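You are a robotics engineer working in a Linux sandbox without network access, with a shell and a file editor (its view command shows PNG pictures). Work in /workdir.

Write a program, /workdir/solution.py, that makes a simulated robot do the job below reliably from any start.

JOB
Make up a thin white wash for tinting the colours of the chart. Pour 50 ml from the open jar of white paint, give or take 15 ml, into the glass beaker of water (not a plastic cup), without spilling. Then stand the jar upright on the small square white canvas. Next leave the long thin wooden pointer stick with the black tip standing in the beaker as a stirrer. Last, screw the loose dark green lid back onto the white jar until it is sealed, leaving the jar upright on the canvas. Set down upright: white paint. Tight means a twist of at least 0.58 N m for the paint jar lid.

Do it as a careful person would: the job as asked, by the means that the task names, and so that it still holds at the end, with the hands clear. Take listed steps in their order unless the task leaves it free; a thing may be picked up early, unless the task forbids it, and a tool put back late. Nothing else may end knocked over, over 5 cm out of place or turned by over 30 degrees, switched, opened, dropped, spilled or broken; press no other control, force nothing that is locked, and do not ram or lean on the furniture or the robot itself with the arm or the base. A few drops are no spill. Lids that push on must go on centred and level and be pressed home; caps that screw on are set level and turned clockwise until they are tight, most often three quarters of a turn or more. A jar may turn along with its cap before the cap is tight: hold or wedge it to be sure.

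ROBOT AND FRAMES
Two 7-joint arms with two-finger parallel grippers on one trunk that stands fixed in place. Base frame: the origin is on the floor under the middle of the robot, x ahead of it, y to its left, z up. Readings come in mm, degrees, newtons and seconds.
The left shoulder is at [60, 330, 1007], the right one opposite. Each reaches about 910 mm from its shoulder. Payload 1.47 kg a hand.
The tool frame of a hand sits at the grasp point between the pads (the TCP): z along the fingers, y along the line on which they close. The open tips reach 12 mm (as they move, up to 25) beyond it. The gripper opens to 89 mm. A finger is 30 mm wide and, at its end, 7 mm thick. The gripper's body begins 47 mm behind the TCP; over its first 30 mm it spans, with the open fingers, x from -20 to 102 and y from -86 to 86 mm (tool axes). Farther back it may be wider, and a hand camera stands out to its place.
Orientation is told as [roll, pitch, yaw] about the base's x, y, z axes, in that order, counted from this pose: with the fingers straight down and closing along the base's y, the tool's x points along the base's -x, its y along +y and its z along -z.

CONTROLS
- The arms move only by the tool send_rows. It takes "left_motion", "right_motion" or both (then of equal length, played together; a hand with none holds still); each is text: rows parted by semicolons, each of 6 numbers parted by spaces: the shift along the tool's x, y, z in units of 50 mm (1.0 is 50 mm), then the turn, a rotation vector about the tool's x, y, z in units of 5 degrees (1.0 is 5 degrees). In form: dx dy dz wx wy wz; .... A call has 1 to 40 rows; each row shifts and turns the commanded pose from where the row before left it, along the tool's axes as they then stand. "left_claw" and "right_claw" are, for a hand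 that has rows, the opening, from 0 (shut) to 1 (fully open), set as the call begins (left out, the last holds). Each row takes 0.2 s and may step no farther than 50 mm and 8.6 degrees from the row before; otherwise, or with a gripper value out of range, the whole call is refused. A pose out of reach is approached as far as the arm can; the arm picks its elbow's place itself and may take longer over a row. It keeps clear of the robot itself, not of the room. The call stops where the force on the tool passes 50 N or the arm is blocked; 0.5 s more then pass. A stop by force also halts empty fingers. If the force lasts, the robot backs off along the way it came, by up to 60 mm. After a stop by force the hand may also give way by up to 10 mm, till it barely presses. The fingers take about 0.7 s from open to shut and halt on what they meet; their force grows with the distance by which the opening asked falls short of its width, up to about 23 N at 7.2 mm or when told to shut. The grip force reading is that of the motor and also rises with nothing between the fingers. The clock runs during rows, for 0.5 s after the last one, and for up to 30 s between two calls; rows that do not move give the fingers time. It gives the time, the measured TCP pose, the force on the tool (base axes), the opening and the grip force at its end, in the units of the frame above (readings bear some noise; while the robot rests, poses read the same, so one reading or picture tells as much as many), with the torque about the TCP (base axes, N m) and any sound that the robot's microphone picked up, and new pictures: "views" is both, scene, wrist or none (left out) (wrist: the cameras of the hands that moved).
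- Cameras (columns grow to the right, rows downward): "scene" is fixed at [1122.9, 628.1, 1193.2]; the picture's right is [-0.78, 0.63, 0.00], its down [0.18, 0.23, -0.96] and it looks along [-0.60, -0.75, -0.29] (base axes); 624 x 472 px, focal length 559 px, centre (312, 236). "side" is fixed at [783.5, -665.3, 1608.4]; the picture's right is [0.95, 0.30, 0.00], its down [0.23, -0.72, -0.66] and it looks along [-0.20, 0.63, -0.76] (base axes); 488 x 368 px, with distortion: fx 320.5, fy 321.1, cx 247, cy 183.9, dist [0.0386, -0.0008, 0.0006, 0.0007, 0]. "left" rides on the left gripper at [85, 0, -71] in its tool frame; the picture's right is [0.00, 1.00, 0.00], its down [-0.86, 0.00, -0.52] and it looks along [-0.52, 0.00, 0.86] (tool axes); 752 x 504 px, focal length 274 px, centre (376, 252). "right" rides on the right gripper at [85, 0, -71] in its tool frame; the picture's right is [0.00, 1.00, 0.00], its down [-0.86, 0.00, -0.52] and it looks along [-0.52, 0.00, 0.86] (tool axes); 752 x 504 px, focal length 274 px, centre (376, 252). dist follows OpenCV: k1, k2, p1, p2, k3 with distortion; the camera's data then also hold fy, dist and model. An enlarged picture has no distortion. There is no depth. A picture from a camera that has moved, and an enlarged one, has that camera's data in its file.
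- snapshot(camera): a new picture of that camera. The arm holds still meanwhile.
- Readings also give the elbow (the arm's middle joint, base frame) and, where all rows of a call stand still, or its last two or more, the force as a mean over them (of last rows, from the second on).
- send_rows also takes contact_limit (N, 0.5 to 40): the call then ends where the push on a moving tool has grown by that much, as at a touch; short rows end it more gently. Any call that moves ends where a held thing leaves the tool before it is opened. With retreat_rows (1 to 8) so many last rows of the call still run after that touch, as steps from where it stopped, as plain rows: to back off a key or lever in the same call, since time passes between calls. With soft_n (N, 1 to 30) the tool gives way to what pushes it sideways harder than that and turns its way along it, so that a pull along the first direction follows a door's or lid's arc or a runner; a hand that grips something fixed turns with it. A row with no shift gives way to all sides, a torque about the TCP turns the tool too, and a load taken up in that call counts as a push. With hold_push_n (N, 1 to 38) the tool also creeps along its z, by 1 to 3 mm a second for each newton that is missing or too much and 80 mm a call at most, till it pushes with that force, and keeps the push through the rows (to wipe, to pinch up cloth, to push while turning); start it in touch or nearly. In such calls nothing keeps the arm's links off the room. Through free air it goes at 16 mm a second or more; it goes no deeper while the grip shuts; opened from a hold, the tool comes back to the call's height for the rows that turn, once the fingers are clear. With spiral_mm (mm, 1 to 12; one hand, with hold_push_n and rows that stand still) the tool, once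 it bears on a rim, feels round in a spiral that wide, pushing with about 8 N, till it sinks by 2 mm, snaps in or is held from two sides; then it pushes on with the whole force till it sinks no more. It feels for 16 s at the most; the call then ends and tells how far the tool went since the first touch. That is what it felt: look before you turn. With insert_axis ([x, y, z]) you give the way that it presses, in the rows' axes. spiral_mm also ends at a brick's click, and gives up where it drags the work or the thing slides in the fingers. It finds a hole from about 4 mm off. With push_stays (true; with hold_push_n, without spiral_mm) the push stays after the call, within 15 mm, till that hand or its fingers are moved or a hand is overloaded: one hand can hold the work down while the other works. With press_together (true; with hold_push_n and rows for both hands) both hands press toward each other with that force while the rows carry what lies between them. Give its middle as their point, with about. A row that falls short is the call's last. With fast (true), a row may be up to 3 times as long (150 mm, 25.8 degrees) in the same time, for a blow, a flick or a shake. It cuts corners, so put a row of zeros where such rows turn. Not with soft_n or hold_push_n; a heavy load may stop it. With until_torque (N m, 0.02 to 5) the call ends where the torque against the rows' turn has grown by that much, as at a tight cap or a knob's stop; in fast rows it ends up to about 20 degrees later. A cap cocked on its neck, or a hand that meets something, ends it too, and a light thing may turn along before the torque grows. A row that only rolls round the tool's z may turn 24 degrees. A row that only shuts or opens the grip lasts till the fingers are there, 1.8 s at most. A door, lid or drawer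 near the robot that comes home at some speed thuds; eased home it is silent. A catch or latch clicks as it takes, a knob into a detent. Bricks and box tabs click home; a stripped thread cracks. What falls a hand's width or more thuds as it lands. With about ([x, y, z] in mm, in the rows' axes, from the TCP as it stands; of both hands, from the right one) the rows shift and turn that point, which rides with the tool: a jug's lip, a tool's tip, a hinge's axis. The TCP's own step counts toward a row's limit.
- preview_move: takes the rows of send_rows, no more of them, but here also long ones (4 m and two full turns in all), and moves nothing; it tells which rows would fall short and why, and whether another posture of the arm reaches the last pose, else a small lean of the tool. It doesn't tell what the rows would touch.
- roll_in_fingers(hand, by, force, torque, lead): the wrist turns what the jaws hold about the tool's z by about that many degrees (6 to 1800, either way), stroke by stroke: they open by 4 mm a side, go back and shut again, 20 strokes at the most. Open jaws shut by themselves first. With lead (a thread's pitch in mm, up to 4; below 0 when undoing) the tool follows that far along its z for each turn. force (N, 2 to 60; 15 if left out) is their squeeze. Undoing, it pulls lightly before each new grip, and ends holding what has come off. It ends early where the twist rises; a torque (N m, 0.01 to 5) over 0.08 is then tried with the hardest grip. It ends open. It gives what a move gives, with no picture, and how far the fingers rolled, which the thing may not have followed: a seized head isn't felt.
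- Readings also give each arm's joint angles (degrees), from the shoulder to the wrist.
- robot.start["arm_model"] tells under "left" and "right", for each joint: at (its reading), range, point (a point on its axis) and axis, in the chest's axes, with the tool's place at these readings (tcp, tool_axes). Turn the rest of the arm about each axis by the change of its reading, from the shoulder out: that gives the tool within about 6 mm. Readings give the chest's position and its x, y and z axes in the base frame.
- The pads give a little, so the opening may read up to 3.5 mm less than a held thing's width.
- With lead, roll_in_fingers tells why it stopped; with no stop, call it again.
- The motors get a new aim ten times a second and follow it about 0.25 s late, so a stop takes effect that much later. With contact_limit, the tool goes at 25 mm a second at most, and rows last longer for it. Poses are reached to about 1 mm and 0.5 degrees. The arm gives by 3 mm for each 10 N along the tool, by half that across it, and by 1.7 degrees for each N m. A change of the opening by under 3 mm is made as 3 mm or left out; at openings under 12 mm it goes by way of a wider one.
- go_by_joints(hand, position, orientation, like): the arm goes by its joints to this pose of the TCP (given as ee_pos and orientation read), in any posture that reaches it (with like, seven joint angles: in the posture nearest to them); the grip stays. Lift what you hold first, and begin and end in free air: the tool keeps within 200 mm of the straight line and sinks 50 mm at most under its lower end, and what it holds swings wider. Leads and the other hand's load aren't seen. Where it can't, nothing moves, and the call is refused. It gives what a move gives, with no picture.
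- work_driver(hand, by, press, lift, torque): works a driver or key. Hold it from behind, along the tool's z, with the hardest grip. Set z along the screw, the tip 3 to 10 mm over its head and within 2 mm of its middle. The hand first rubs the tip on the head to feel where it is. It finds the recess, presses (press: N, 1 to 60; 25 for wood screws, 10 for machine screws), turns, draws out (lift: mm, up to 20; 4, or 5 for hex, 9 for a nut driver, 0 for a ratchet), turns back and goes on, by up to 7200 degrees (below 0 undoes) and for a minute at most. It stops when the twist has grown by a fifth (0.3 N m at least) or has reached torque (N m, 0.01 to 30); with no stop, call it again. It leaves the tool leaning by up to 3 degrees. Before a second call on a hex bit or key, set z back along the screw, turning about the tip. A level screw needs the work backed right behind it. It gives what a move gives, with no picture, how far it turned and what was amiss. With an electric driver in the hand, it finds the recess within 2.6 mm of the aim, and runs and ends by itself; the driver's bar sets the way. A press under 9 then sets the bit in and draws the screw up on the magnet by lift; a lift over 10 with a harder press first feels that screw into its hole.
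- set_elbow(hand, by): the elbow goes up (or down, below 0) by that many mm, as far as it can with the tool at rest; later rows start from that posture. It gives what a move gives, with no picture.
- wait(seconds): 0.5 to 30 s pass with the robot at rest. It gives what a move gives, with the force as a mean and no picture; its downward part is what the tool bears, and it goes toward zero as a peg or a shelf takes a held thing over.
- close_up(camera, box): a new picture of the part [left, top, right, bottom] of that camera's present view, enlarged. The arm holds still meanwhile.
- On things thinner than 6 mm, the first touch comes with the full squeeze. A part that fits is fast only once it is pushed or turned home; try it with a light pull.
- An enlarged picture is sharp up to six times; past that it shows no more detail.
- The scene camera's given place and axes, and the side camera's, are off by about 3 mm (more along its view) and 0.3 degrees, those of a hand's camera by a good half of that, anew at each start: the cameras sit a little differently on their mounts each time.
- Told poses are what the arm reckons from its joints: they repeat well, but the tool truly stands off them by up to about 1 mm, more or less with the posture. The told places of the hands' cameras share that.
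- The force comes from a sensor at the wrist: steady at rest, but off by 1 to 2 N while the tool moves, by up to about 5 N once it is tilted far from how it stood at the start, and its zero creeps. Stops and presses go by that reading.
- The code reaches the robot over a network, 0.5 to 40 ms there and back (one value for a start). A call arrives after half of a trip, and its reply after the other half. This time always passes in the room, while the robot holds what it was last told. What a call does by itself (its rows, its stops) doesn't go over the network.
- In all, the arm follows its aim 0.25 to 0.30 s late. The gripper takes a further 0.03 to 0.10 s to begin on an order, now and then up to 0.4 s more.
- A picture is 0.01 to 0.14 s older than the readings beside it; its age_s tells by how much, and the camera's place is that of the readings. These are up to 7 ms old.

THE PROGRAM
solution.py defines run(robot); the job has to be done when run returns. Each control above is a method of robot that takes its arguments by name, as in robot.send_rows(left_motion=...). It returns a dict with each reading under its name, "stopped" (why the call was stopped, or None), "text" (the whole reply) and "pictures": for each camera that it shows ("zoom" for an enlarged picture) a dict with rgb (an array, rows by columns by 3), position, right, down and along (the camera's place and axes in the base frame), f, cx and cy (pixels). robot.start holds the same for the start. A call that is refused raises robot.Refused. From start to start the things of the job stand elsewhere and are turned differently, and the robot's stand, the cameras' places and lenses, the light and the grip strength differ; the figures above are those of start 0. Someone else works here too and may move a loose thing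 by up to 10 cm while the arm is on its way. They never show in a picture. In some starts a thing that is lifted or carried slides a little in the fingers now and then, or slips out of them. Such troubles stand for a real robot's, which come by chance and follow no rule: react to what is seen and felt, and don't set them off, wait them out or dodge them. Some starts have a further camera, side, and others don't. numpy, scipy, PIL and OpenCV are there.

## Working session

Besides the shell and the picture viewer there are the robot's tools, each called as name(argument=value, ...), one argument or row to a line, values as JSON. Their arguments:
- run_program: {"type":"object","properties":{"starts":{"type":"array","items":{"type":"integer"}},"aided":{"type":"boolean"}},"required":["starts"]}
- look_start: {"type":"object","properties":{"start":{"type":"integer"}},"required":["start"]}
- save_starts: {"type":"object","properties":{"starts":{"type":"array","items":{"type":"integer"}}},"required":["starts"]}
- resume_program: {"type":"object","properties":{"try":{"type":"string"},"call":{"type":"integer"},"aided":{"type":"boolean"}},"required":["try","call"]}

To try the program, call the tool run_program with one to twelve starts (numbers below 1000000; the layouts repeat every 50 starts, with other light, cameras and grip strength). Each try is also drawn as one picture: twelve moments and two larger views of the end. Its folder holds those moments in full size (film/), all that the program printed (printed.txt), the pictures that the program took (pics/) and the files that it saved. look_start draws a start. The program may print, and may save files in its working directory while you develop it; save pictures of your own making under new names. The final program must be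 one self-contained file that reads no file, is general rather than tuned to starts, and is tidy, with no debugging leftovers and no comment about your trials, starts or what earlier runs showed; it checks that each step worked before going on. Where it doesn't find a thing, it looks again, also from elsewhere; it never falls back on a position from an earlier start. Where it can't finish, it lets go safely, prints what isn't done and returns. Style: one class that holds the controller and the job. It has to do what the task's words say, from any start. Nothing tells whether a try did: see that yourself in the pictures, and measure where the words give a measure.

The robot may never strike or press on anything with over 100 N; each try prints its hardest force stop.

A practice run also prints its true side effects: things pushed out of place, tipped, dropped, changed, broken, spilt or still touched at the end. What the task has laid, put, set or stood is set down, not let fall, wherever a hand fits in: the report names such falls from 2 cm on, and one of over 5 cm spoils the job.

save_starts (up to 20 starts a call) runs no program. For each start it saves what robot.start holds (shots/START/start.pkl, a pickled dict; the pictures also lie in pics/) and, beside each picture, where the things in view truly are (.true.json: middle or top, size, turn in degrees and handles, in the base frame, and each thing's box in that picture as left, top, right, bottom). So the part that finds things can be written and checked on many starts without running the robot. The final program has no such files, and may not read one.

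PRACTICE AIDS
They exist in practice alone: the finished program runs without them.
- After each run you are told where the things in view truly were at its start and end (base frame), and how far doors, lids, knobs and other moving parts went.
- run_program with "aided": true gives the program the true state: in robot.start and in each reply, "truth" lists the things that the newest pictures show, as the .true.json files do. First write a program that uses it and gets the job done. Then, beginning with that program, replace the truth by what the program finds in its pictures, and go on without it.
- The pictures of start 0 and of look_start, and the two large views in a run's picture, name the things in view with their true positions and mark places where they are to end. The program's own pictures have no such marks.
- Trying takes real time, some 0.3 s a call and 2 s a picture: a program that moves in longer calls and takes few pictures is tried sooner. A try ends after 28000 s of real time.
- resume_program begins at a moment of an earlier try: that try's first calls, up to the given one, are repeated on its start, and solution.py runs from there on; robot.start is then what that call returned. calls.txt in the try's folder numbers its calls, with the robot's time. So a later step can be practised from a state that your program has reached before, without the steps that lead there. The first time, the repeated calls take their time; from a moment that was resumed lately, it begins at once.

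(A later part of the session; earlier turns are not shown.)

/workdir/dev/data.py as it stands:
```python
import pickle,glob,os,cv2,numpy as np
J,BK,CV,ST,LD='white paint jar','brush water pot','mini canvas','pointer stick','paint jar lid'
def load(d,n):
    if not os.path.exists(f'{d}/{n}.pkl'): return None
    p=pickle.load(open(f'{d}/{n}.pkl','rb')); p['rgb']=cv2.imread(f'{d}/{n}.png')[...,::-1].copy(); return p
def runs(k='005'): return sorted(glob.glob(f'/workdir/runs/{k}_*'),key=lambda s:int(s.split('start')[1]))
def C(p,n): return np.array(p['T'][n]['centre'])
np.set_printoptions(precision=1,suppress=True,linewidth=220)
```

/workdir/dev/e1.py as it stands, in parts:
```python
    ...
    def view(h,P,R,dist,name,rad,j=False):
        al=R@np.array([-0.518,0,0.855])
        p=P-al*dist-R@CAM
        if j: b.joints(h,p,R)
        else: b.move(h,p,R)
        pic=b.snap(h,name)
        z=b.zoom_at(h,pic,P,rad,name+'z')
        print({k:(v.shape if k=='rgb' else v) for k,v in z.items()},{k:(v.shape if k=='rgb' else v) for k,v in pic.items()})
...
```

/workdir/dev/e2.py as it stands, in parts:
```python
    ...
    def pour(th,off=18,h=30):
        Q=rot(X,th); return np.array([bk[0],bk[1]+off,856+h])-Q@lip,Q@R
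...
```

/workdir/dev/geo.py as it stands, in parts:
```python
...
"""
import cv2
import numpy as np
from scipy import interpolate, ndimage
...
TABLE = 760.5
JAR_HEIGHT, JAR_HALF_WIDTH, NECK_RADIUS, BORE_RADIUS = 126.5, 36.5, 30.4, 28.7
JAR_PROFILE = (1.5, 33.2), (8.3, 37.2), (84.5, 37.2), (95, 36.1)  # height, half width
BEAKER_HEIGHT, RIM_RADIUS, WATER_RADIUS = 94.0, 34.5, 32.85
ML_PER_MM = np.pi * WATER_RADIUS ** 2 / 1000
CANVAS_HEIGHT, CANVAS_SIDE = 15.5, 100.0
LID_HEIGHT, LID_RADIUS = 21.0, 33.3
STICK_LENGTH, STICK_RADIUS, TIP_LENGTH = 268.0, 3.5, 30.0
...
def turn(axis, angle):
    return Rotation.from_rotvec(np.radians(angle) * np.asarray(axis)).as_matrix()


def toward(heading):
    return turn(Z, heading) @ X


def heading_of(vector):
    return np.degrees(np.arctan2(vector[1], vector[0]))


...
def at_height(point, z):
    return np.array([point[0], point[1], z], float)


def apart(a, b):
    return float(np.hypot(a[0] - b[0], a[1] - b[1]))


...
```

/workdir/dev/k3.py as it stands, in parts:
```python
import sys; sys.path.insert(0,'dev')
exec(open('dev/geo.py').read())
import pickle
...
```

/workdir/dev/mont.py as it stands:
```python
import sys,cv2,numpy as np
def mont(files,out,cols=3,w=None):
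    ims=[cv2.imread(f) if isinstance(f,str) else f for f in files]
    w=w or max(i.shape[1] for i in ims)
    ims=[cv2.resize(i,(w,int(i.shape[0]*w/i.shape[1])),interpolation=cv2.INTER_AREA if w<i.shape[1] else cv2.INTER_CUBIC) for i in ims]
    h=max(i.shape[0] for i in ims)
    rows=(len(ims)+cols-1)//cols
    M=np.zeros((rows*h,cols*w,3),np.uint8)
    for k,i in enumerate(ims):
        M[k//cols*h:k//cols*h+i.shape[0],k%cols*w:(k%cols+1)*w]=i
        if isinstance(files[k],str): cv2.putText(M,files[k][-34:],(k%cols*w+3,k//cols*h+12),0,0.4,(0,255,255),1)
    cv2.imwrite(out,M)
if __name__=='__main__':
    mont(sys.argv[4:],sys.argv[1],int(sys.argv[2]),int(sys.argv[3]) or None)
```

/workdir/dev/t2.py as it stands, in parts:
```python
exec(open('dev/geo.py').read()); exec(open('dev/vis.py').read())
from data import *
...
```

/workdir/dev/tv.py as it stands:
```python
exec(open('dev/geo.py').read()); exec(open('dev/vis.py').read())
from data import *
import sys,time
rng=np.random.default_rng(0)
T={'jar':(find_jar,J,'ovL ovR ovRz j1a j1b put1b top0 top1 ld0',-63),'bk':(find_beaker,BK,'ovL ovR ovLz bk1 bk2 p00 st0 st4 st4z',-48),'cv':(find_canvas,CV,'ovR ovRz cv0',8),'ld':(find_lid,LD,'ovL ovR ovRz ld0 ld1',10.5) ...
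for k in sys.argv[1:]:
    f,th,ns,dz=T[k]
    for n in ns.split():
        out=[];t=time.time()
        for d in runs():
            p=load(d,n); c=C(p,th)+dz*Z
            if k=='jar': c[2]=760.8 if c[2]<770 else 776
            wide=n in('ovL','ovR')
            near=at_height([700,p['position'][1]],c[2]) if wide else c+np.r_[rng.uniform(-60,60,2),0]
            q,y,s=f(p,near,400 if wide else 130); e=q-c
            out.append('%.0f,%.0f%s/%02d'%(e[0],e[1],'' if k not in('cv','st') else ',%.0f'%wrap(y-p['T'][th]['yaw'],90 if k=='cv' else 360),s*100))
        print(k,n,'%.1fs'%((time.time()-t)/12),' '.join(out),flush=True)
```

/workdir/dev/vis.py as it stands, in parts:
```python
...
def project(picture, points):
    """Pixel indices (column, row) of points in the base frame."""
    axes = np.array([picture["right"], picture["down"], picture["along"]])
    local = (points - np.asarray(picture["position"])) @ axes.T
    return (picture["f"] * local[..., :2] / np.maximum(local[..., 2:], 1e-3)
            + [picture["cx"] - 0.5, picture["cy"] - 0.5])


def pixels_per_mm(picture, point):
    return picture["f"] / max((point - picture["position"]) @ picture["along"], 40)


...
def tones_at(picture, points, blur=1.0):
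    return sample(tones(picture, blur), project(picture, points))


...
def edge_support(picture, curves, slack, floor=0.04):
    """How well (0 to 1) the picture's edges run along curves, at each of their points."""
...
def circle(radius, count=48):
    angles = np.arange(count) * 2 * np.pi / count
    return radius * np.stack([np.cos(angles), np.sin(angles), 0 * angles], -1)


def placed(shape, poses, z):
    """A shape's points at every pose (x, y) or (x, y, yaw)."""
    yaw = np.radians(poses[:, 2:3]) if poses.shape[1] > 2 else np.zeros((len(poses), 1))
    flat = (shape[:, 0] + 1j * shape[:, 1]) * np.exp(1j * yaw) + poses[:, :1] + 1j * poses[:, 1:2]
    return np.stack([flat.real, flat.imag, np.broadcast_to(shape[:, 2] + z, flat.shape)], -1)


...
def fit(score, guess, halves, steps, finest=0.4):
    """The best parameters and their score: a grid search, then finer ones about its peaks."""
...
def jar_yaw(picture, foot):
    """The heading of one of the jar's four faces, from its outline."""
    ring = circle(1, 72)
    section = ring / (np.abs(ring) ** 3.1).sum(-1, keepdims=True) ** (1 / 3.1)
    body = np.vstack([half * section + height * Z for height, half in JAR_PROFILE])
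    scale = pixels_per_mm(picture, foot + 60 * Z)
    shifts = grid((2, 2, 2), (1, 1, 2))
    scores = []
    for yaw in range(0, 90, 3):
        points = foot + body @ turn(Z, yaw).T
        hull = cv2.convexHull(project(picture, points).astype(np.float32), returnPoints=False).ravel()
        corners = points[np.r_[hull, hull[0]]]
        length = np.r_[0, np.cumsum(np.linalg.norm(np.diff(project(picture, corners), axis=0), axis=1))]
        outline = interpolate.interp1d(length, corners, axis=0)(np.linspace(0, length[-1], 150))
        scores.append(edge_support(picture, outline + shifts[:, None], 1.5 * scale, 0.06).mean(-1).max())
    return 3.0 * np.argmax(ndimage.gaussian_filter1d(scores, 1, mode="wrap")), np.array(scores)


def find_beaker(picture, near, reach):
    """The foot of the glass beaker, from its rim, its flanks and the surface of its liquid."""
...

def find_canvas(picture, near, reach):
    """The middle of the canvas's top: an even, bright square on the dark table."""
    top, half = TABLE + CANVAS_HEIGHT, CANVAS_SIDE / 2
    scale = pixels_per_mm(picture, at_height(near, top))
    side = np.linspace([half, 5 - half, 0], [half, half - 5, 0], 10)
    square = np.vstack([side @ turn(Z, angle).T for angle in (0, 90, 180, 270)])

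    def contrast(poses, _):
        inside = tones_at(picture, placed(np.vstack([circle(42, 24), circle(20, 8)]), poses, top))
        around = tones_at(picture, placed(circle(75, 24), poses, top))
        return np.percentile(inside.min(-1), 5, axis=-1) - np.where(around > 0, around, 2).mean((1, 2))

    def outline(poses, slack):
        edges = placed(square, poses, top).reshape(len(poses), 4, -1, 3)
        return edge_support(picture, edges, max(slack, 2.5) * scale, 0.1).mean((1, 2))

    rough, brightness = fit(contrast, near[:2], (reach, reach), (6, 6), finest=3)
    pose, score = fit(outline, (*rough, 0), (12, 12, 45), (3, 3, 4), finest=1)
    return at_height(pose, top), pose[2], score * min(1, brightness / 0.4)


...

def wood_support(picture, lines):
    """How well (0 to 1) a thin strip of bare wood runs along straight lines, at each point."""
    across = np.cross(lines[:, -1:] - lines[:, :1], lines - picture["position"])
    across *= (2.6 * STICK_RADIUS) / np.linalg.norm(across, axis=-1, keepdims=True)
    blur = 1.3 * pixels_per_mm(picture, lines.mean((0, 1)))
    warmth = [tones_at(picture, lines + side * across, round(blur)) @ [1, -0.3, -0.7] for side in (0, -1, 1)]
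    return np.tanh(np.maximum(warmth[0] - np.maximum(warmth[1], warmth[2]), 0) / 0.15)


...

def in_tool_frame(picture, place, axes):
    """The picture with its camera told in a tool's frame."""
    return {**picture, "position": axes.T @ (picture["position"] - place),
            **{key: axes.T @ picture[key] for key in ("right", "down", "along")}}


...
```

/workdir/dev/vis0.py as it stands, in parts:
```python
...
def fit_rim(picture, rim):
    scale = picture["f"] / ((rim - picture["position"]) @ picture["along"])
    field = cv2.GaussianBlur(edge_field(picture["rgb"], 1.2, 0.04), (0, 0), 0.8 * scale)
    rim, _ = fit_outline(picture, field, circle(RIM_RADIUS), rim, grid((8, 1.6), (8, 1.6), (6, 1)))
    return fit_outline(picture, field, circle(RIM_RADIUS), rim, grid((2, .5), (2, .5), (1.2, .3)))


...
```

```bash
cd /workdir && python3 - <<'EOF'
import re
s=open('dev/vis.py').read()
s=s.replace('''    return 3.0 * np.argmax(ndimage.gaussian_filter1d(scores, 1, mode="wrap")), np.array(scores)''','''    return 3.0 * np.argmax(ndimage.gaussian_filter1d(scores, 1, mode="wrap"))''')
a=s.index('def find_canvas'); b=s.index('def wood_support')
s=s[:a]+'''def fit_rim(picture, beaker):
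    """The middle of the beaker's rim as this picture shows it, and how well it shows."""
    slack = 2 * pixels_per_mm(picture, beaker + BEAKER_HEIGHT * Z)

    def score(rims, _):
        return edge_support(picture, rims[:, None] + circle(RIM_RADIUS, 96), slack, 0.05).mean(-1)

    return fit(score, beaker + BEAKER_HEIGHT * Z, (8, 8, 6), (1.6, 1.6, 1))


def read_level(picture, before, rim, low, high):
    """The depth of the beaker's liquid, between low and high.

    At the front of the glass the surface is an edge. At the back it is where
    the picture stops differing from the one before the pour.
    """
    depths = np.arange(25, 76, 0.25)
    rings = (rim + np.outer(depths - BEAKER_HEIGHT, Z))[:, None] + circle(WATER_RADIUS, 96)
    nearness = circle(1, 96) @ toward(heading_of(picture["position"] - rim))
    front, back = np.maximum(nearness, 0), np.maximum(-nearness, 0)
    edges = edge_support(picture, rings, 4, 0.016)
    if before is None:
        scores = edges @ (front + back)
    else:
        change = tones_at(picture, rings, 1.5) - tones_at(before, rings, 1.5)
        change -= np.median(change[depths > 64][:, nearness < 0], axis=(0, 1))
        changed = np.clip(np.linalg.norm(change, axis=-1) / 0.35, 0, 1)
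        scores = edges @ front - 12 * ndimage.gaussian_filter1d(changed @ back, 5, order=1)
    return depths[np.argmax(np.where((depths >= low) & (depths <= high), scores, -np.inf))]


def canvas_edges(poses):
    """Points along the four upper edges of the canvas, at every pose."""
    half = CANVAS_SIDE / 2
    side = np.linspace([half, 5 - half, 0], [half, half - 5, 0], 10)
    square = np.vstack([side @ turn(Z, angle).T for angle in (0, 90, 180, 270)])
    return placed(square, poses, TABLE + CANVAS_HEIGHT).reshape(len(poses), 4, -1, 3)


def find_canvas(picture, near, reach):
    """The middle of the canvas's top: an even, bright square on the dark table."""
    top = TABLE + CANVAS_HEIGHT
    scale = pixels_per_mm(picture, at_height(near, top))

    def contrast(poses, _):
        inside = tones_at(picture, placed(np.vstack([circle(42, 24), circle(20, 8)]), poses, top))
        around = tones_at(picture, placed(circle(75, 24), poses, top))
        return np.percentile(inside.min(-1), 5, axis=-1) - np.where(around > 0, around, 2).mean((1, 2))

    def outline(poses, slack):
        return edge_support(picture, canvas_edges(poses), max(slack, 2.5) * scale, 0.1).mean((1, 2))

    rough, brightness = fit(contrast, near[:2], (reach, reach), (6, 6), finest=3)
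    pose, score = fit(outline, (*rough, 0), (12, 12, 45), (3, 3, 4), finest=1)
    return at_height(pose, top), pose[2], score * min(1, brightness / 0.4)


def canvas_support(picture, middle, yaw):
    """How well the nearer half of the canvas's outline shows, which a jar on it leaves in view."""
    edges = canvas_edges(np.array([[*middle[:2], yaw]]))
    support = edge_support(picture, edges, 2.5 * pixels_per_mm(picture, middle), 0.06)
    return support[(edges - middle) @ (picture["position"] - middle) > 0].mean()


def lid_support(picture, tops, slack):
    """How well a dark green disc of the lid's size shows about each middle."""
    red, green, blue = np.moveaxis(tones_at(picture, tops[:, None] + circle(24, 12), 2), -1, 0)
    colour = np.clip((green - (red + blue) / 2) / 0.08, 0, 1).mean(-1)
    slack = max(slack, 1.5) * pixels_per_mm(picture, tops.mean(0))
    return colour * edge_support(picture, tops[:, None] + circle(LID_RADIUS), slack, 0.025).mean(-1)


def find_lid(picture, near, reach):
    """The middle of the lid's top, which lies as high as near."""
    top, quality = fit(partial(lid_support, picture), near, (reach, reach, 0), (4, 4, 0.01))
    return top, 0.0, quality


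'''+s[b:]
a=s.index('def in_tool_frame')
s=s[:a]+'''def stirrer_support(picture, beaker):
    """How well the stick shows standing in the beaker, leaning on its rim in any direction."""
    def score(poses, _):
        foot, rest = np.moveaxis(placed(np.array([[-28, 0, 5], [29, 0, BEAKER_HEIGHT]]), poses, TABLE), 1, 0)
        shares = np.linspace(0.65, 2.2, 24)[:, None]
        return wood_support(picture, foot[:, None] + shares * (rest - foot)[:, None]).mean(-1)

    return fit(score, (*beaker[:2], 0), (12, 12, 180), (3, 3, 3), finest=1.5)[1]


def in_tool_frame(picture, place, axes):
    """The picture with its camera told in a tool's frame."""
    return {**picture, "position": axes.T @ (picture["position"] - place),
            **{key: axes.T @ picture[key] for key in ("right", "down", "along")}}
'''
open('dev/vis.py','w').write(s)
g=open('dev/geo.py').read()
if 'partial' not in g: open('dev/geo.py','w').write(g.replace('import cv2\n','from functools import partial\n\nimport cv2\n',1))
EOF
cat > dev/tv3.py <<'EOF'
exec(open('dev/geo.py').read()); exec(open('dev/vis.py').read())
from data import *
import time
for d in runs():
    ns=sorted(os.path.basename(f)[:-4] for f in glob.glob(d+'/p[0-9][0-9].pkl'))+['q0','q1','q2']
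    ref=load(d,'p00'); bk=at_height(C(ref,BK),TABLE); t=time.time(); rim,sc=fit_rim(ref,bk); t1=time.time()-t
    l=l0=read_level(ref,None,rim,30,50); out=[]; rs=[]
    for n in ns[1:]:
        p=load(d,n); t=time.time(); l=read_level(p,ref,rim,l-2.5,l+10); t2=time.time()-t; out.append('%.0f'%((l-l0)*ML_PER_MM)); r,s=fit_rim(p,bk); rs.append((np.linalg.norm(r-rim),s))
    wrong=max(fit_rim(ref,bk+30*toward(a))[1] for a in range(0,360,45))
    print(d[-7:],rim-bk,'%.2f %.2f/%.2fs l0 %.1f'%(sc,t1,t2,l0),' '.join(out),'| rim dev %.1f min %.2f wrong %.2f'%(max(r[0] for r in rs),min(r[1] for r in rs),wrong))
for n in('st8','st7','st0'):
    print(n,['%.2f'%stirrer_support(load(d,n),at_height(C(load(d,n),BK),TABLE)) for d in runs()])
for d in runs()+runs('006'):
    out=[]
    for n in('ld2','ld3'):
        p=load(d,n); q=in_tool_frame(p,*p['pose'])
        for hz,sz in((0,.01),(12,2)):
            r,s=fit(partial(lid_support,q),(0,0,1.5),(12,4,hz),(2,2,sz),finest=.25); out.append('%s %.2f'%(r,s))
    print(d[-7:],*out,'true',p['pose'][1].T@(C(p,LD)+10.5*Z-p['pose'][0]))
EOF
python3 dev/tv3.py; cat dev/k3.py
```

```text
_start0 [ 0.   1.2 95. ] 0.64 0.06/0.04s l0 40.0 0 0 0 1 1 0 7 7 15 25 37 47 58 64 70 65 65 | rim dev 3.0 min 0.58 wrong 0.61
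_start3 [-0.4 -3.6 97.2] 0.63 0.05/0.05s l0 41.5 1 1 1 5 8 19 31 42 49 57 54 54 | rim dev 1.2 min 0.57 wrong 0.48
_start4 [-0.8 -7.2 97. ] 0.66 0.05/0.04s l0 41.0 1 1 1 1 1 8 9 15 25 39 51 58 53 53 | rim dev 2.7 min 0.62 wrong 0.42
_start5 [ 0.  -4.4 97. ] 0.64 0.04/0.04s l0 40.0 0 1 0 8 12 22 32 47 53 48 48 | rim dev 3.1 min 0.60 wrong 0.58
_start7 [-2.4  1.2 96.5] 0.64 0.04/0.04s l0 40.0 1 1 1 1 7 10 14 26 39 49 55 56 55 | rim dev 1.9 min 0.62 wrong 0.61
_start8 [-6.4 -6.4 99.2] 0.66 0.04/0.04s l0 41.2 1 1 1 1 1 1 7 12 21 33 47 54 54 50 | rim dev 0.6 min 0.63 wrong 0.47
_start9 [-3.6 -5.2 96.2] 0.65 0.06/0.04s l0 40.8 1 1 1 1 1 1 8 14 24 39 49 54 49 50 | rim dev 0.9 min 0.60 wrong 0.48
start10 [ 3.2 -3.2 92. ] 0.62 0.04/0.06s l0 40.2 1 1 1 1 1 1 9 14 24 35 47 53 48 49 | rim dev 3.1 min 0.56 wrong 0.43
start13 [-1.2 -0.4 96. ] 0.63 0.04/0.04s l0 39.5 2 2 2 2 8 8 14 24 38 48 54 49 50 | rim dev 6.8 min 0.60 wrong 0.61
start14 [-5.2 -2.4 94.8] 0.64 0.04/0.04s l0 40.5 2 2 2 2 2 2 5 7 15 26 36 47 53 53 53 | rim dev 17.5 min 0.55 wrong 0.49
start16 [ 0. -2. 93.] 0.65 0.04/0.04s l0 40.0 2 2 1 2 8 10 19 31 43 53 58 58 53 | rim dev 1.8 min 0.62 wrong 0.50
start17 [-2.4 -1.2 94. ] 0.60 0.05/0.04s l0 41.2 1 1 1 1 1 4 7 14 24 37 47 53 52 52 | rim dev 2.1 min 0.57 wrong 0.42
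st8 ['0.98', '0.97', '0.98', '0.27', '0.92', '0.96', '0.96', '0.98', '0.97', '0.30', '0.66', '0.94']
st7 ['0.71', '0.75', '0.74', '0.46', '0.66', '0.73', '0.68', '0.69', '0.99', '0.41', '0.65', '0.70']
st0 ['0.19', '0.98', '0.34', '0.11', '0.04', '0.31', '0.42', '0.25', '0.13', '0.25', '0.06', '0.20']
_start0 [-0.2  0.8  1.5] 0.38 [0.2 0.8 1. ] 0.38 [0.5 1.2 1.5] 0.41 [0.2 1.  1.8] 0.41 true [ 0.3 -0.4  1.9]
_start3 [-1.   1.8  1.5] 0.32 [-0.5  1.8  1. ] 0.33 [-1.2  2.2  1.5] 0.43 [-1.   2.   1.2] 0.43 true [0.1 0.4 2.4]
_start4 [1.8 1.8 1.5] 0.33 [1.  1.2 2.5] 0.34 [2.5 1.5 1.5] 0.31 [1.  1.2 3. ] 0.34 true [ 0.1 -0.1  2. ]
_start5 [ 1.2 -1.5  1.5] 0.37 [ 2.2 -1.2  0.5] 0.40 [ 1.8 -1.   1.5] 0.40 [ 2.2 -1.   0.8] 0.43 true [0.4 0.4 1.8]
_start7 [-2.5 -0.5  1.5] 0.35 [ 0.5  0.5 -0.5] 0.39 [-3.2 -0.5  1.5] 0.33 [ 0.2  0.8 -1.2] 0.45 true [-0.4  0.6  1.5]
_start8 [ 1.2 -1.   1.5] 0.34 [ 3.5 -0.5 -0.2] 0.39 [ 1.2 -0.2  1.5] 0.40 [ 3.  -0.2  0.2] 0.43 true [-0.1  0.8  2.6]
_start9 [-2.2  0.2  1.5] 0.35 [-1.2  0.5  0.5] 0.38 [-1.2  1.5  1.5] 0.42 [-0.8  1.5  0.8] 0.45 true [-0.3  0.6  2.5]
start10 [-2.  -1.5  1.5] 0.34 [-4.  -0.2  3.2] 0.43 [-2.2 -1.8  1.5] 0.36 [-4.  -0.2  3.5] 0.43 true [0.4 0.4 2.1]
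start13 [1.5 1.  1.5] 0.32 [ 4.2  0.8 -0.2] 0.41 [0.8 1.5 1.5] 0.31 [ 4.   0.8 -0.5] 0.41 true [0.1 0.2 1. ]
start14 [-0.5 -1.5  1.5] 0.28 [ 3.2 -1.8 15.2] 0.31 [-0.5 -1.   1.5] 0.33 [-1.5 -1.2  2.5] 0.35 true [-1.   0.8  1.9]
start16 [5.8 0.5 1.5] 0.27 [0.2 0.  4.5] 0.40 [ 4.5 -0.8  1.5] 0.30 [0.  0.  4.2] 0.44 true [-0.4  0.4  1. ]
start17 [4.2 0.8 1.5] 0.32 [3.  0.5 3. ] 0.42 [4.5 0.2 1.5] 0.35 [2.5 0.8 3.5] 0.45 true [ 0.1 -0.2  1.5]
_start0 [0.8 1.2 1.5] 0.39 [0.2 1.2 2. ] 0.40 [1.5 1.5 1.5] 0.37 [2.8 1.8 0.5] 0.38 true [0.2 0.1 1.3]
_start3 [0.5 0.5 1.5] 0.43 [0.5 0.5 1.5] 0.43 [1.  1.2 1.5] 0.41 [1.  1.2 1.5] 0.41 true [-0.1 -0.2  1.5]
_start9 [-1.5  1.2  1.5] 0.37 [-0.2  1.8  0.2] 0.40 [-2.8  2.   1.5] 0.41 [-0.5  2.   0. ] 0.46 true [ 0.4 -0.1  1.3]
start13 [ 0.  -1.   1.5] 0.35 [ 2.2  0.  -0.2] 0.40 [-1.  -0.8  1.5] 0.36 [ 2.5 -0.5 -0.5] 0.40 true [-0.9 -0.3  1.9]
start14 [-2.  -1.   1.5] 0.36 [-2.8 -1.2  2.2] 0.36 [-1.2 -0.8  1.5] 0.44 [-0.5 -0.5  1. ] 0.45 true [ 1.1 -0.9  1.6]
import sys; sys.path.insert(0,'dev')
exec(open('dev/geo.py').read())
import pickle
np.set_printoptions(precision=0,suppress=True,linewidth=200)
st=pickle.load(open(f'shots/0/start.pkl','rb')); ch=arm_chain(st,'left'); S=ch['points'][0]
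for off in (6,9,12):
 for dip in (-6,-3,0,3):
  best=None
  for D in range(880,925,3):
    p=at_height(S+D*toward(-45),845); q=inverse_kinematics(ch,p,facing(-45+off,dip))
    if q is not None: best=(D,q,forward_kinematics(ch,q)[2][3:,2])
  print(off,dip,best,inverse_kinematics(ch,at_height(S+680*toward(-45),845),facing(-45+off,dip)))
```

```bash
cd /workdir && cat > dev/tv4.py <<'EOF'
exec(open('dev/geo.py').read()); exec(open('dev/vis.py').read())
from data import *
from mont import mont
ims=[]
for d in runs()[:12]:
    p=load(d,'ld2'); q=in_tool_frame(p,*p['pose'])
    r,s=fit(partial(lid_support,q),(0,0,1.5),(12,4,8),(2,2,2),finest=.25)
    im=(255*(p['rgb'][...,::-1]/255.)**0.55).astype(np.uint8); k=2
    im=cv2.resize(im,None,fx=k,fy=k,interpolation=cv2.INTER_CUBIC)
    for ring,c in((r+circle(LID_RADIUS,24),(0,0,255)),(r+21*Z+circle(34,24),(255,0,255))):
        for u in project(q,ring): cv2.circle(im,tuple(np.round((u+.5)*k-.5).astype(int)),1,c,-1)
    ims.append(im[215*k:415*k,256*k:496*k])
mont(ims,'v/a.png',4)
rng=np.random.default_rng(0)
for n in('bk1','bk2','p00','q2','st8','ovLz'):
    out=[]
    for d in runs():
        p=load(d,n); bk=at_height(C(p,BK),TABLE); q,_,s=find_beaker(p,bk,16)
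        out.append('%.0f/%02d/%02d'%(apart(q,bk),s*100,100*max(find_beaker(p,bk+r*toward(a),16)[2] for a in range(0,360,60) for r in(45,90))))
    print(n,*out)
EOF
python3 dev/tv4.py; python3 dev/mont.py v/b.png 3 600 runs/005_start0/st6.png runs/005_start3/st6.png runs/005_start3/st1.png
```

```text
bk1 1/50/21 3/48/19 4/48/21 4/53/23 2/47/24 1/53/21 4/52/19 6/50/22 1/54/27 4/50/25 4/50/24 2/52/23
bk2 2/54/20 5/55/18 4/54/21 3/56/20 2/55/23 1/57/20 2/55/18 5/53/21 1/55/22 4/54/23 4/55/21 1/51/22
p00 2/52/18 7/50/23 5/51/19 7/49/19 7/50/19 7/50/19 1/51/22 6/43/20 5/50/20 3/52/19 4/52/24 2/47/22
q2 4/50/23 8/48/22 5/49/23 7/48/25 6/47/23 8/47/22 1/46/25 7/41/25 5/52/28 3/43/21 4/52/23 2/45/25
st8 2/51/22 4/53/21 4/48/22 4/51/23 6/51/27 1/51/22 2/55/22 4/52/20 4/48/28 1/51/22 3/55/28 4/49/26
ovLz 2/50/23 3/57/19 6/40/20 4/43/24 4/41/23 2/53/20 1/52/19 4/49/21 4/45/20 1/42/19 3/46/22 4/41/21
```

View /workdir/v/a.png

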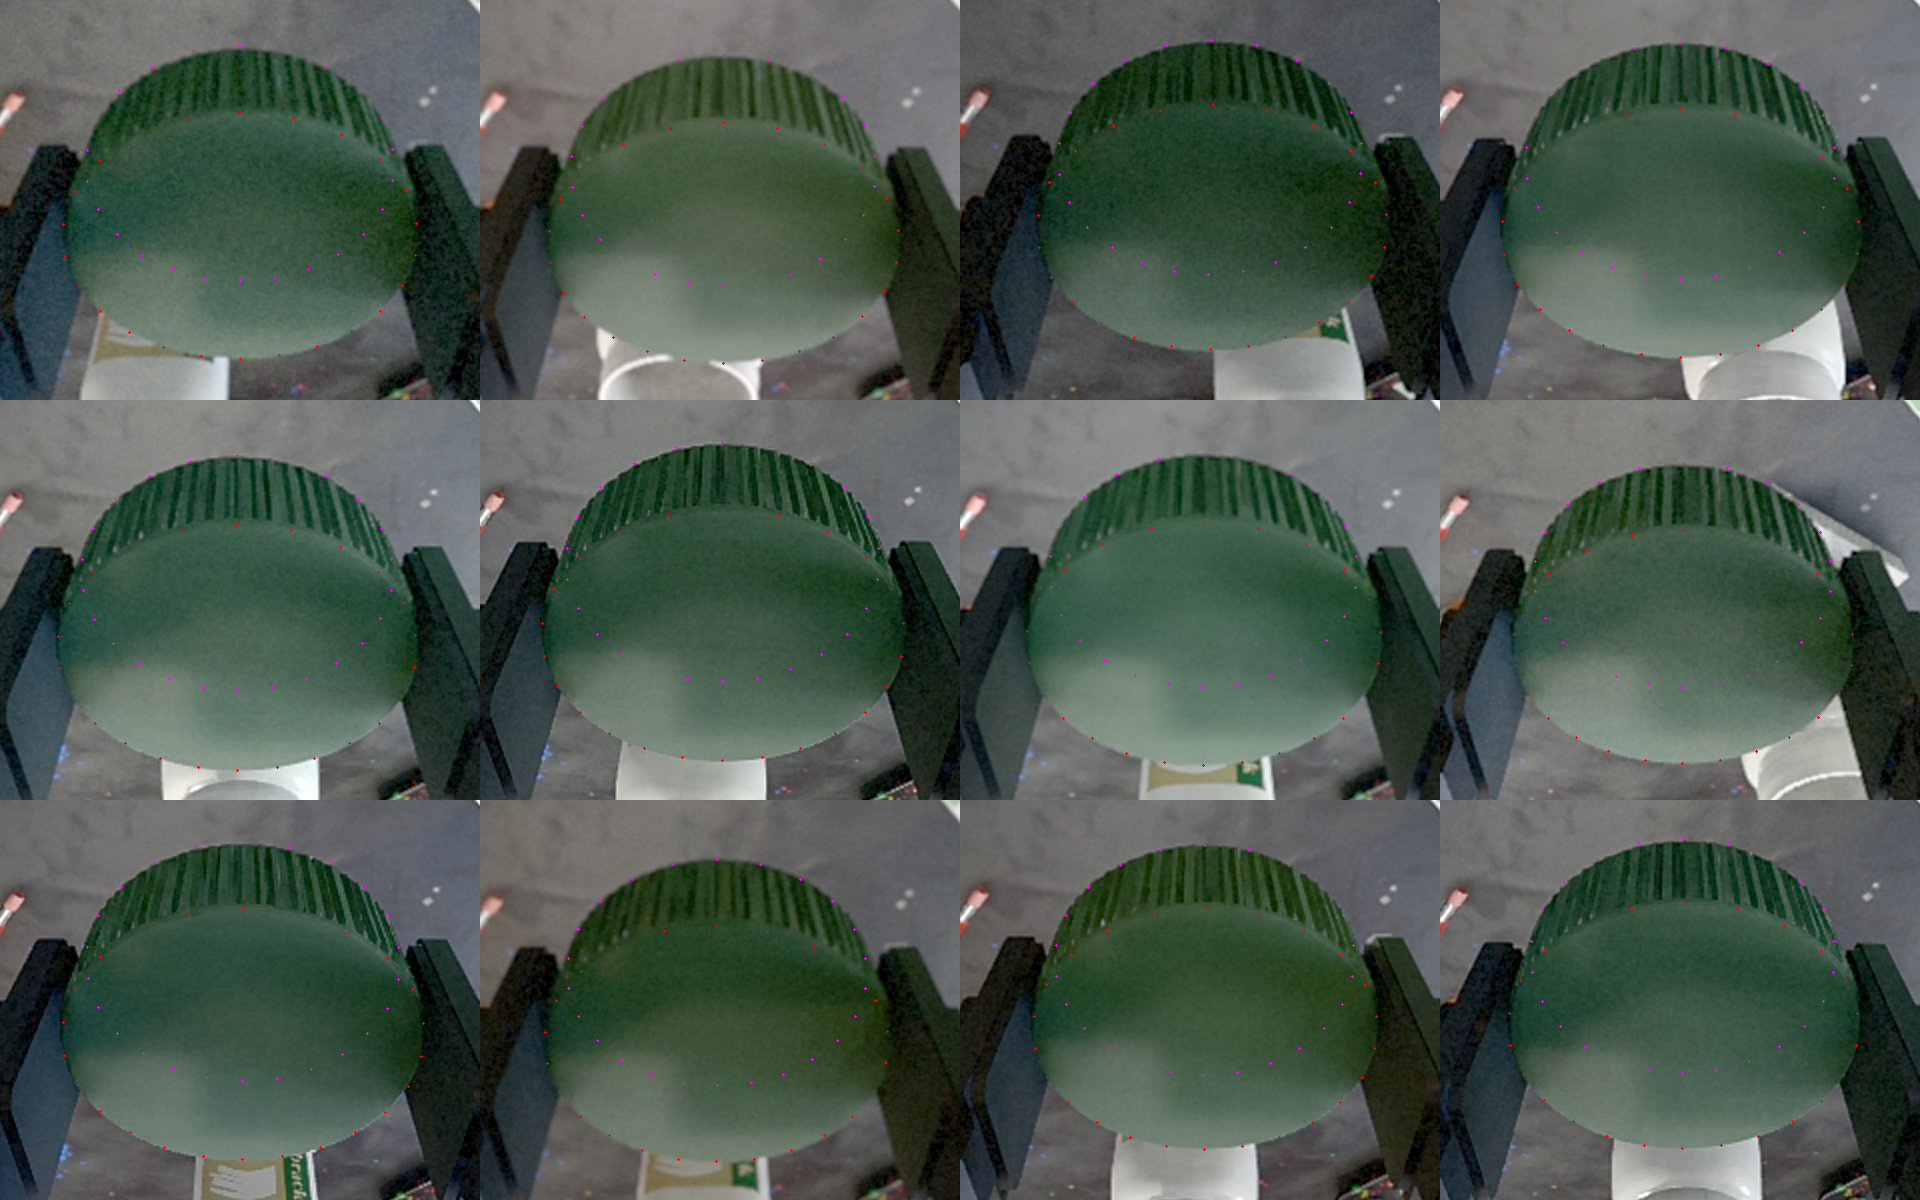

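View /workdir/v/b.png

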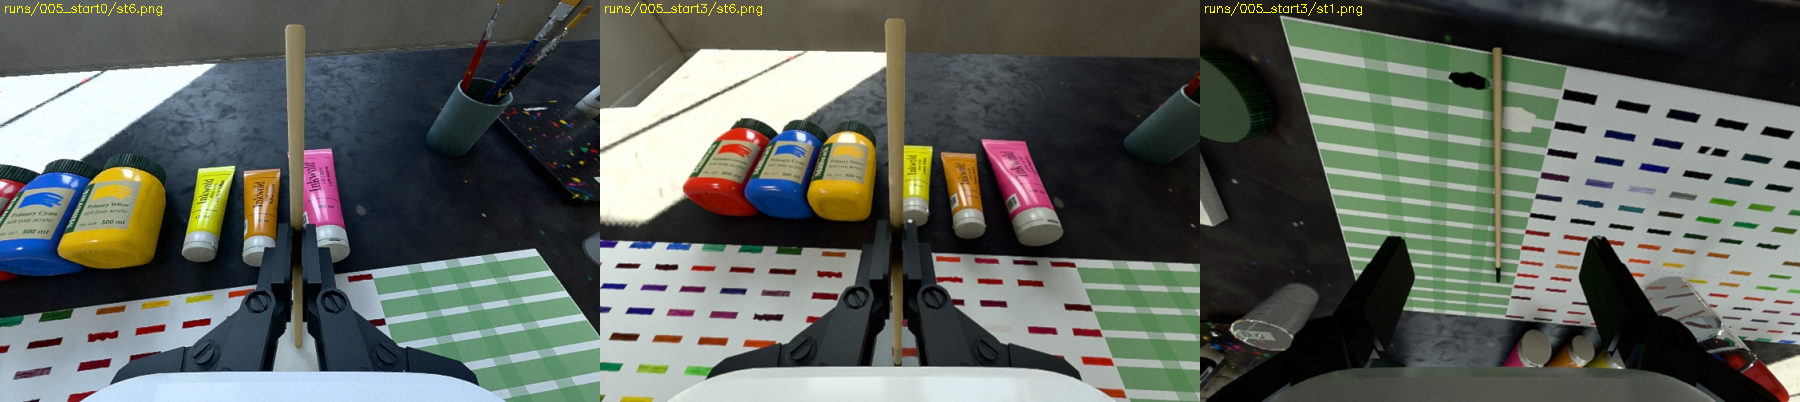

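```bash
cd /workdir && python3 - <<'EOF'
s=open('dev/vis.py').read()
a=s.index('def lid_support'); b=s.index('def find_lid')
s=s[:a]+'''def lid_support(picture, tops, slack):
    """How well the outline of a level, dark green lid shows about each middle of its top."""
    red, green, blue = np.moveaxis(tones_at(picture, tops[:, None] + circle(24, 12), 2), -1, 0)
    colour = np.clip((green - (red + blue) / 2) / 0.08, 0, 1).mean(-1)
    views = np.c_[0 * tops[:, :2], heading_of((picture["position"] - tops).T)]
    far_top = placed(circle(LID_RADIUS - 0.7)[9:40], views, -0.5)
    near_foot = placed(-circle(LID_RADIUS, 96)[33:64], views, -LID_HEIGHT)
    outline = tops[:, None, None] + np.stack([far_top, near_foot], 1)
    slack = max(slack, 1.2) * pixels_per_mm(picture, tops.mean(0))
    return colour * edge_support(picture, outline, slack, 0.025).mean((1, 2))


'''+s[b:]
s=s.replace('''    return fit(score, (*beaker[:2], 0), (12, 12, 180), (3, 3, 3), finest=1.5)[1]''','''    away = heading_of(beaker - picture["position"])
    return fit(score, (*beaker[:2], away), (9, 9, 100), (3, 3, 3), finest=1.5)[1]''').replace('leaning on its rim in any direction','leaning on its rim')
open('dev/vis.py','w').write(s)
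EOF
sed -i 's/LID_HEIGHT, LID_RADIUS = 21.0, 33.3/LID_HEIGHT, LID_RADIUS = 21.0, 34.2/' dev/geo.py
cat > dev/tv5.py <<'EOF'
exec(open('dev/geo.py').read()); exec(open('dev/vis.py').read())
from data import *
E=[]
for d in runs():
    out=[]; e=[]
    for n in('ld1','ld2','ld3','top0','top1'):
        p=load(d,n); R=p['pose'][1]
        if n[0]=='l': t=C(p,LD)+10.5*Z; r,s=fit(partial(lid_support,p),t,(10,10,10),(2,2,2),finest=.25)
        else: t=at_height(C(p,J),902.5); r,s=fit(partial(mouth_support,p),t,(8,8,8),(2,2,2),finest=.25)
        e.append(R.T@(r-t)); out.append('%s %.2f'%(e[-1],s))
    E.append(e); print(d[-7:],*out)
E=np.array(E); np.set_printoptions(precision=2); print(E.mean(0)); print((E-E[:,1:2]).mean(0)); print((E-E[:,1:2]).std(0))
for n in('st8','st0'):
    print(n,['%.2f'%stirrer_support(load(d,n),at_height(C(load(d,n),BK),TABLE)) for d in runs()])
EOF
python3 dev/tv5.py; python3 dev/tv.py ld
```

```text
_start0 [ 0.   1.1 -1.2] 0.46 [-0.4  0.7 -1. ] 0.58 [-1.1  1.4 -0. ] 0.42 [-1.6  0.2  2. ] 0.84 [-1.2  0.2  1.5] 0.80
_start3 [ 0.4  1.8 -1.8] 0.49 [-0.7  1.8 -1.2] 0.57 [-1.1  1.8 -1.5] 0.49 [-1.4  1.4 -0.7] 0.78 [-1.2  1.9  0.8] 0.81
_start4 [0.9 1.6 0.3] 0.45 [1.2 1.2 0.5] 0.55 [0.9 1.6 0.8] 0.35 [-0.5  1.6  2.8] 0.85 [-0.2  1.6  2. ] 0.79
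_start5 [ 2.8 -1.8 -2. ] 0.49 [ 2.3 -2.3 -0.8] 0.62 [ 1.8 -1.4 -1.5] 0.44 [ 1.6 -1.9  0.8] 0.81 [ 1.8 -2.1  0.3] 0.78
_start7 [ 0.7  0.7 -3.5] 0.45 [ 0.7  0.3 -3. ] 0.61 [ 0.5  0.2 -3. ] 0.45 [-0.5  0.9 -0.8] 0.82 [-0.2  0.9 -1. ] 0.79
_start8 [ 3.2 -0.3 -2.7] 0.51 [ 3.2 -0.3 -2.7] 0.60 [ 2.7 -0.9 -2.2] 0.49 [ 2.1  0.  -0.2] 0.83 [ 2.5  0.  -0.7] 0.77
_start9 [-1.1  0.4 -2.5] 0.49 [-1.2  0.2 -1.8] 0.60 [-0.9  0.5 -2. ] 0.47 [-3.2 -0.   0.2] 0.76 [-2.8  0.  -0. ] 0.75
start10 [-4.1  0.2  1. ] 0.53 [-4.1 -0.5  1.7] 0.59 [-4.6 -0.7  1. ] 0.46 [-4.1 -1.6  1.5] 0.77 [-4.6 -1.1  3. ] 0.77
start13 [ 3.5  0.3 -2.7] 0.47 [ 3.4  0.5 -2. ] 0.58 [ 3.2  0.3 -1.5] 0.42 [ 1.6 -0.2 -0.2] 0.85 [ 1.6 -0.2 -0.2] 0.76
start14 [-1.1 -1.4 -0.5] 0.47 [-1.8 -1.1  0.5] 0.61 [-1.2 -1.9  0.5] 0.41 [-3.  -1.9  1.8] 0.82 [-2.6 -2.3  1.5] 0.80
start16 [ 0.4 -0.7  2. ] 0.46 [ 0.  -0.7  3.3] 0.60 [ 0.2 -0.9  3.3] 0.47 [-0.9 -1.3  5.2] 0.85 [-0.7 -1.1  4.2] 0.78
start17 [2.3 0.2 0.2] 0.46 [1.9 0.2 1.2] 0.60 [2.7 0.9 1.5] 0.46 [0.7 1.1 3.7] 0.87 [1.2 1.2 3. ] 0.78
[[ 0.66  0.16 -1.13]
 [ 0.39 -0.   -0.44]
 [ 0.25  0.07 -0.4 ]
 [-0.77 -0.15  1.33]
 [-0.54 -0.08  1.19]]
[[ 0.28  0.16 -0.69]
 [ 0.    0.    0.  ]
 [-0.13  0.07  0.04]
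 [-1.15 -0.15  1.77]
 [-0.93 -0.08  1.62]]
[[0.36 0.29 0.38]
 [0.   0.   0.  ]
 [0.45 0.51 0.49]
 [0.52 0.6  0.87]
 [0.41 0.61 0.46]]
st8 ['0.53', '0.62', '0.63', '0.27', '0.38', '0.86', '0.81', '0.64', '0.90', '0.25', '0.45', '0.57']
st0 ['0.08', '0.20', '0.18', '0.02', '0.01', '0.17', '0.16', '0.11', '0.04', '0.03', '0.02', '0.08']
ld ovL 0.7s -1,0/54 -2,2/62 -1,-0/61 3,-1/61 0,1/51 2,-2/55 1,-3/59 0,-1/64 363,580/41 2,-0/67 -3,-2/72 1,0/61
ld ovR 0.7s 3,2/79 3,1/88 3,-2/84 2,-1/88 1,1/76 -1,1/78 1,-0/88 1,-1/84 1,0/88 -0,2/80 2,-2/75 -1,-2/82
ld ovRz 0.2s 4,3/67 3,1/86 3,-2/77 2,-1/79 4,6/56 -0,2/63 1,-0/81 1,-1/73 1,0/87 0,3/65 -0,-4/67 -2,-2/63
ld ld0 0.2s 5,3/61 2,1/78 3,-2/71 2,-1/72 4,7/54 -0,2/53 1,-1/74 -0,-3/64 1,0/81 1,4/60 4,-1/57 -2,-2/61
ld ld1 0.2s 1,0/42 2,1/42 0,2/44 -3,-0/41 3,-1/33 -1,-0/35 3,-2/38 3,-2/50 -0,0/38 -0,-2/46 -2,1/38 -2,2/45
```

```bash
cd /workdir && sed -i 's/LID_HEIGHT, LID_RADIUS = 21.0, 34.2/LID_HEIGHT, LID_RADIUS = 21.0, 34.35/; s/JAR_HEIGHT, JAR_HALF_WIDTH, NECK_RADIUS, BORE_RADIUS = 126.5, 36.5, 30.4, 28.7/JAR_HEIGHT, NECK_RADIUS, BORE_RADIUS = 126.5, 30.2, 28.5/' dev/geo.py && cat > dev/tv6.py <<'EOF'
exec(open('dev/geo.py').read()); exec(open('dev/vis.py').read())
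from data import *
from mont import mont
def stirrer(picture, beaker):
    def lines(poses):
        foot, rest = np.moveaxis(placed(np.array([[-28, 0, 5], [29, 0, BEAKER_HEIGHT]]), poses, TABLE), 1, 0)
        return foot[:, None] + np.linspace(0.65, 2.2, 24)[:, None] * (rest - foot)[:, None]
    def score(poses, _):
        L=lines(poses)
        across = np.cross(L[:, -1:] - L[:, :1], L - picture["position"])
        across *= (2.2 * STICK_RADIUS) / np.linalg.norm(across, axis=-1, keepdims=True)
        mid,a,b=[tones_at(picture,L+s*across,1.5) for s in(0,-1,1)]
        wood=np.median(mid,1,keepdims=True)
        warm=np.clip(wood@[1,0,-1]/0.2,0,1)
        same=np.clip(2-np.linalg.norm((mid-wood)-(mid-wood).mean(-1,keepdims=True),axis=-1)/0.08,0,1)
        stand=np.clip(np.minimum(np.linalg.norm(mid-a,axis=-1),np.linalg.norm(mid-b,axis=-1))/0.3,0,1)
        return (warm*same*stand).mean(-1)
    away = heading_of(beaker - picture["position"])
    b,s=fit(score, (*beaker[:2], away), (9, 9, 100), (3, 3, 3), finest=1.5)
    return lines(b[None])[0],s
ims=[]
for n in('st8','st7','ovLz','ovL'):
    out=[]
    for d in runs():
        p=load(d,n); L,s=stirrer(p,at_height(C(p,BK),TABLE)); out.append('%.2f'%s)
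        im=p['rgb'][...,::-1].copy()
        for u in project(p,L): cv2.circle(im,tuple(np.round(u).astype(int)),2,(0,255,0),-1)
        if n=='st8': ims.append(im)
    print(n,out)
mont(ims,'v/a.png',4,400)
EOF
python3 dev/tv6.py
```

```text
st8 ['0.75', '1.00', '0.87', '0.26', '0.67', '1.00', '0.99', '0.92', '0.92', '0.32', '0.67', '0.78']
st7 ['1.00', '1.00', '1.00', '0.35', '1.00', '1.00', '0.99', '1.00', '1.00', '0.28', '1.00', '0.99']
ovLz ['0.15', '0.34', '0.24', '0.23', '0.15', '0.26', '0.29', '0.18', '0.20', '0.29', '0.20', '0.12']
ovL ['0.16', '0.42', '0.26', '0.25', '0.19', '0.34', '0.22', '0.20', '0.32', '0.26', '0.40', '0.24']
```

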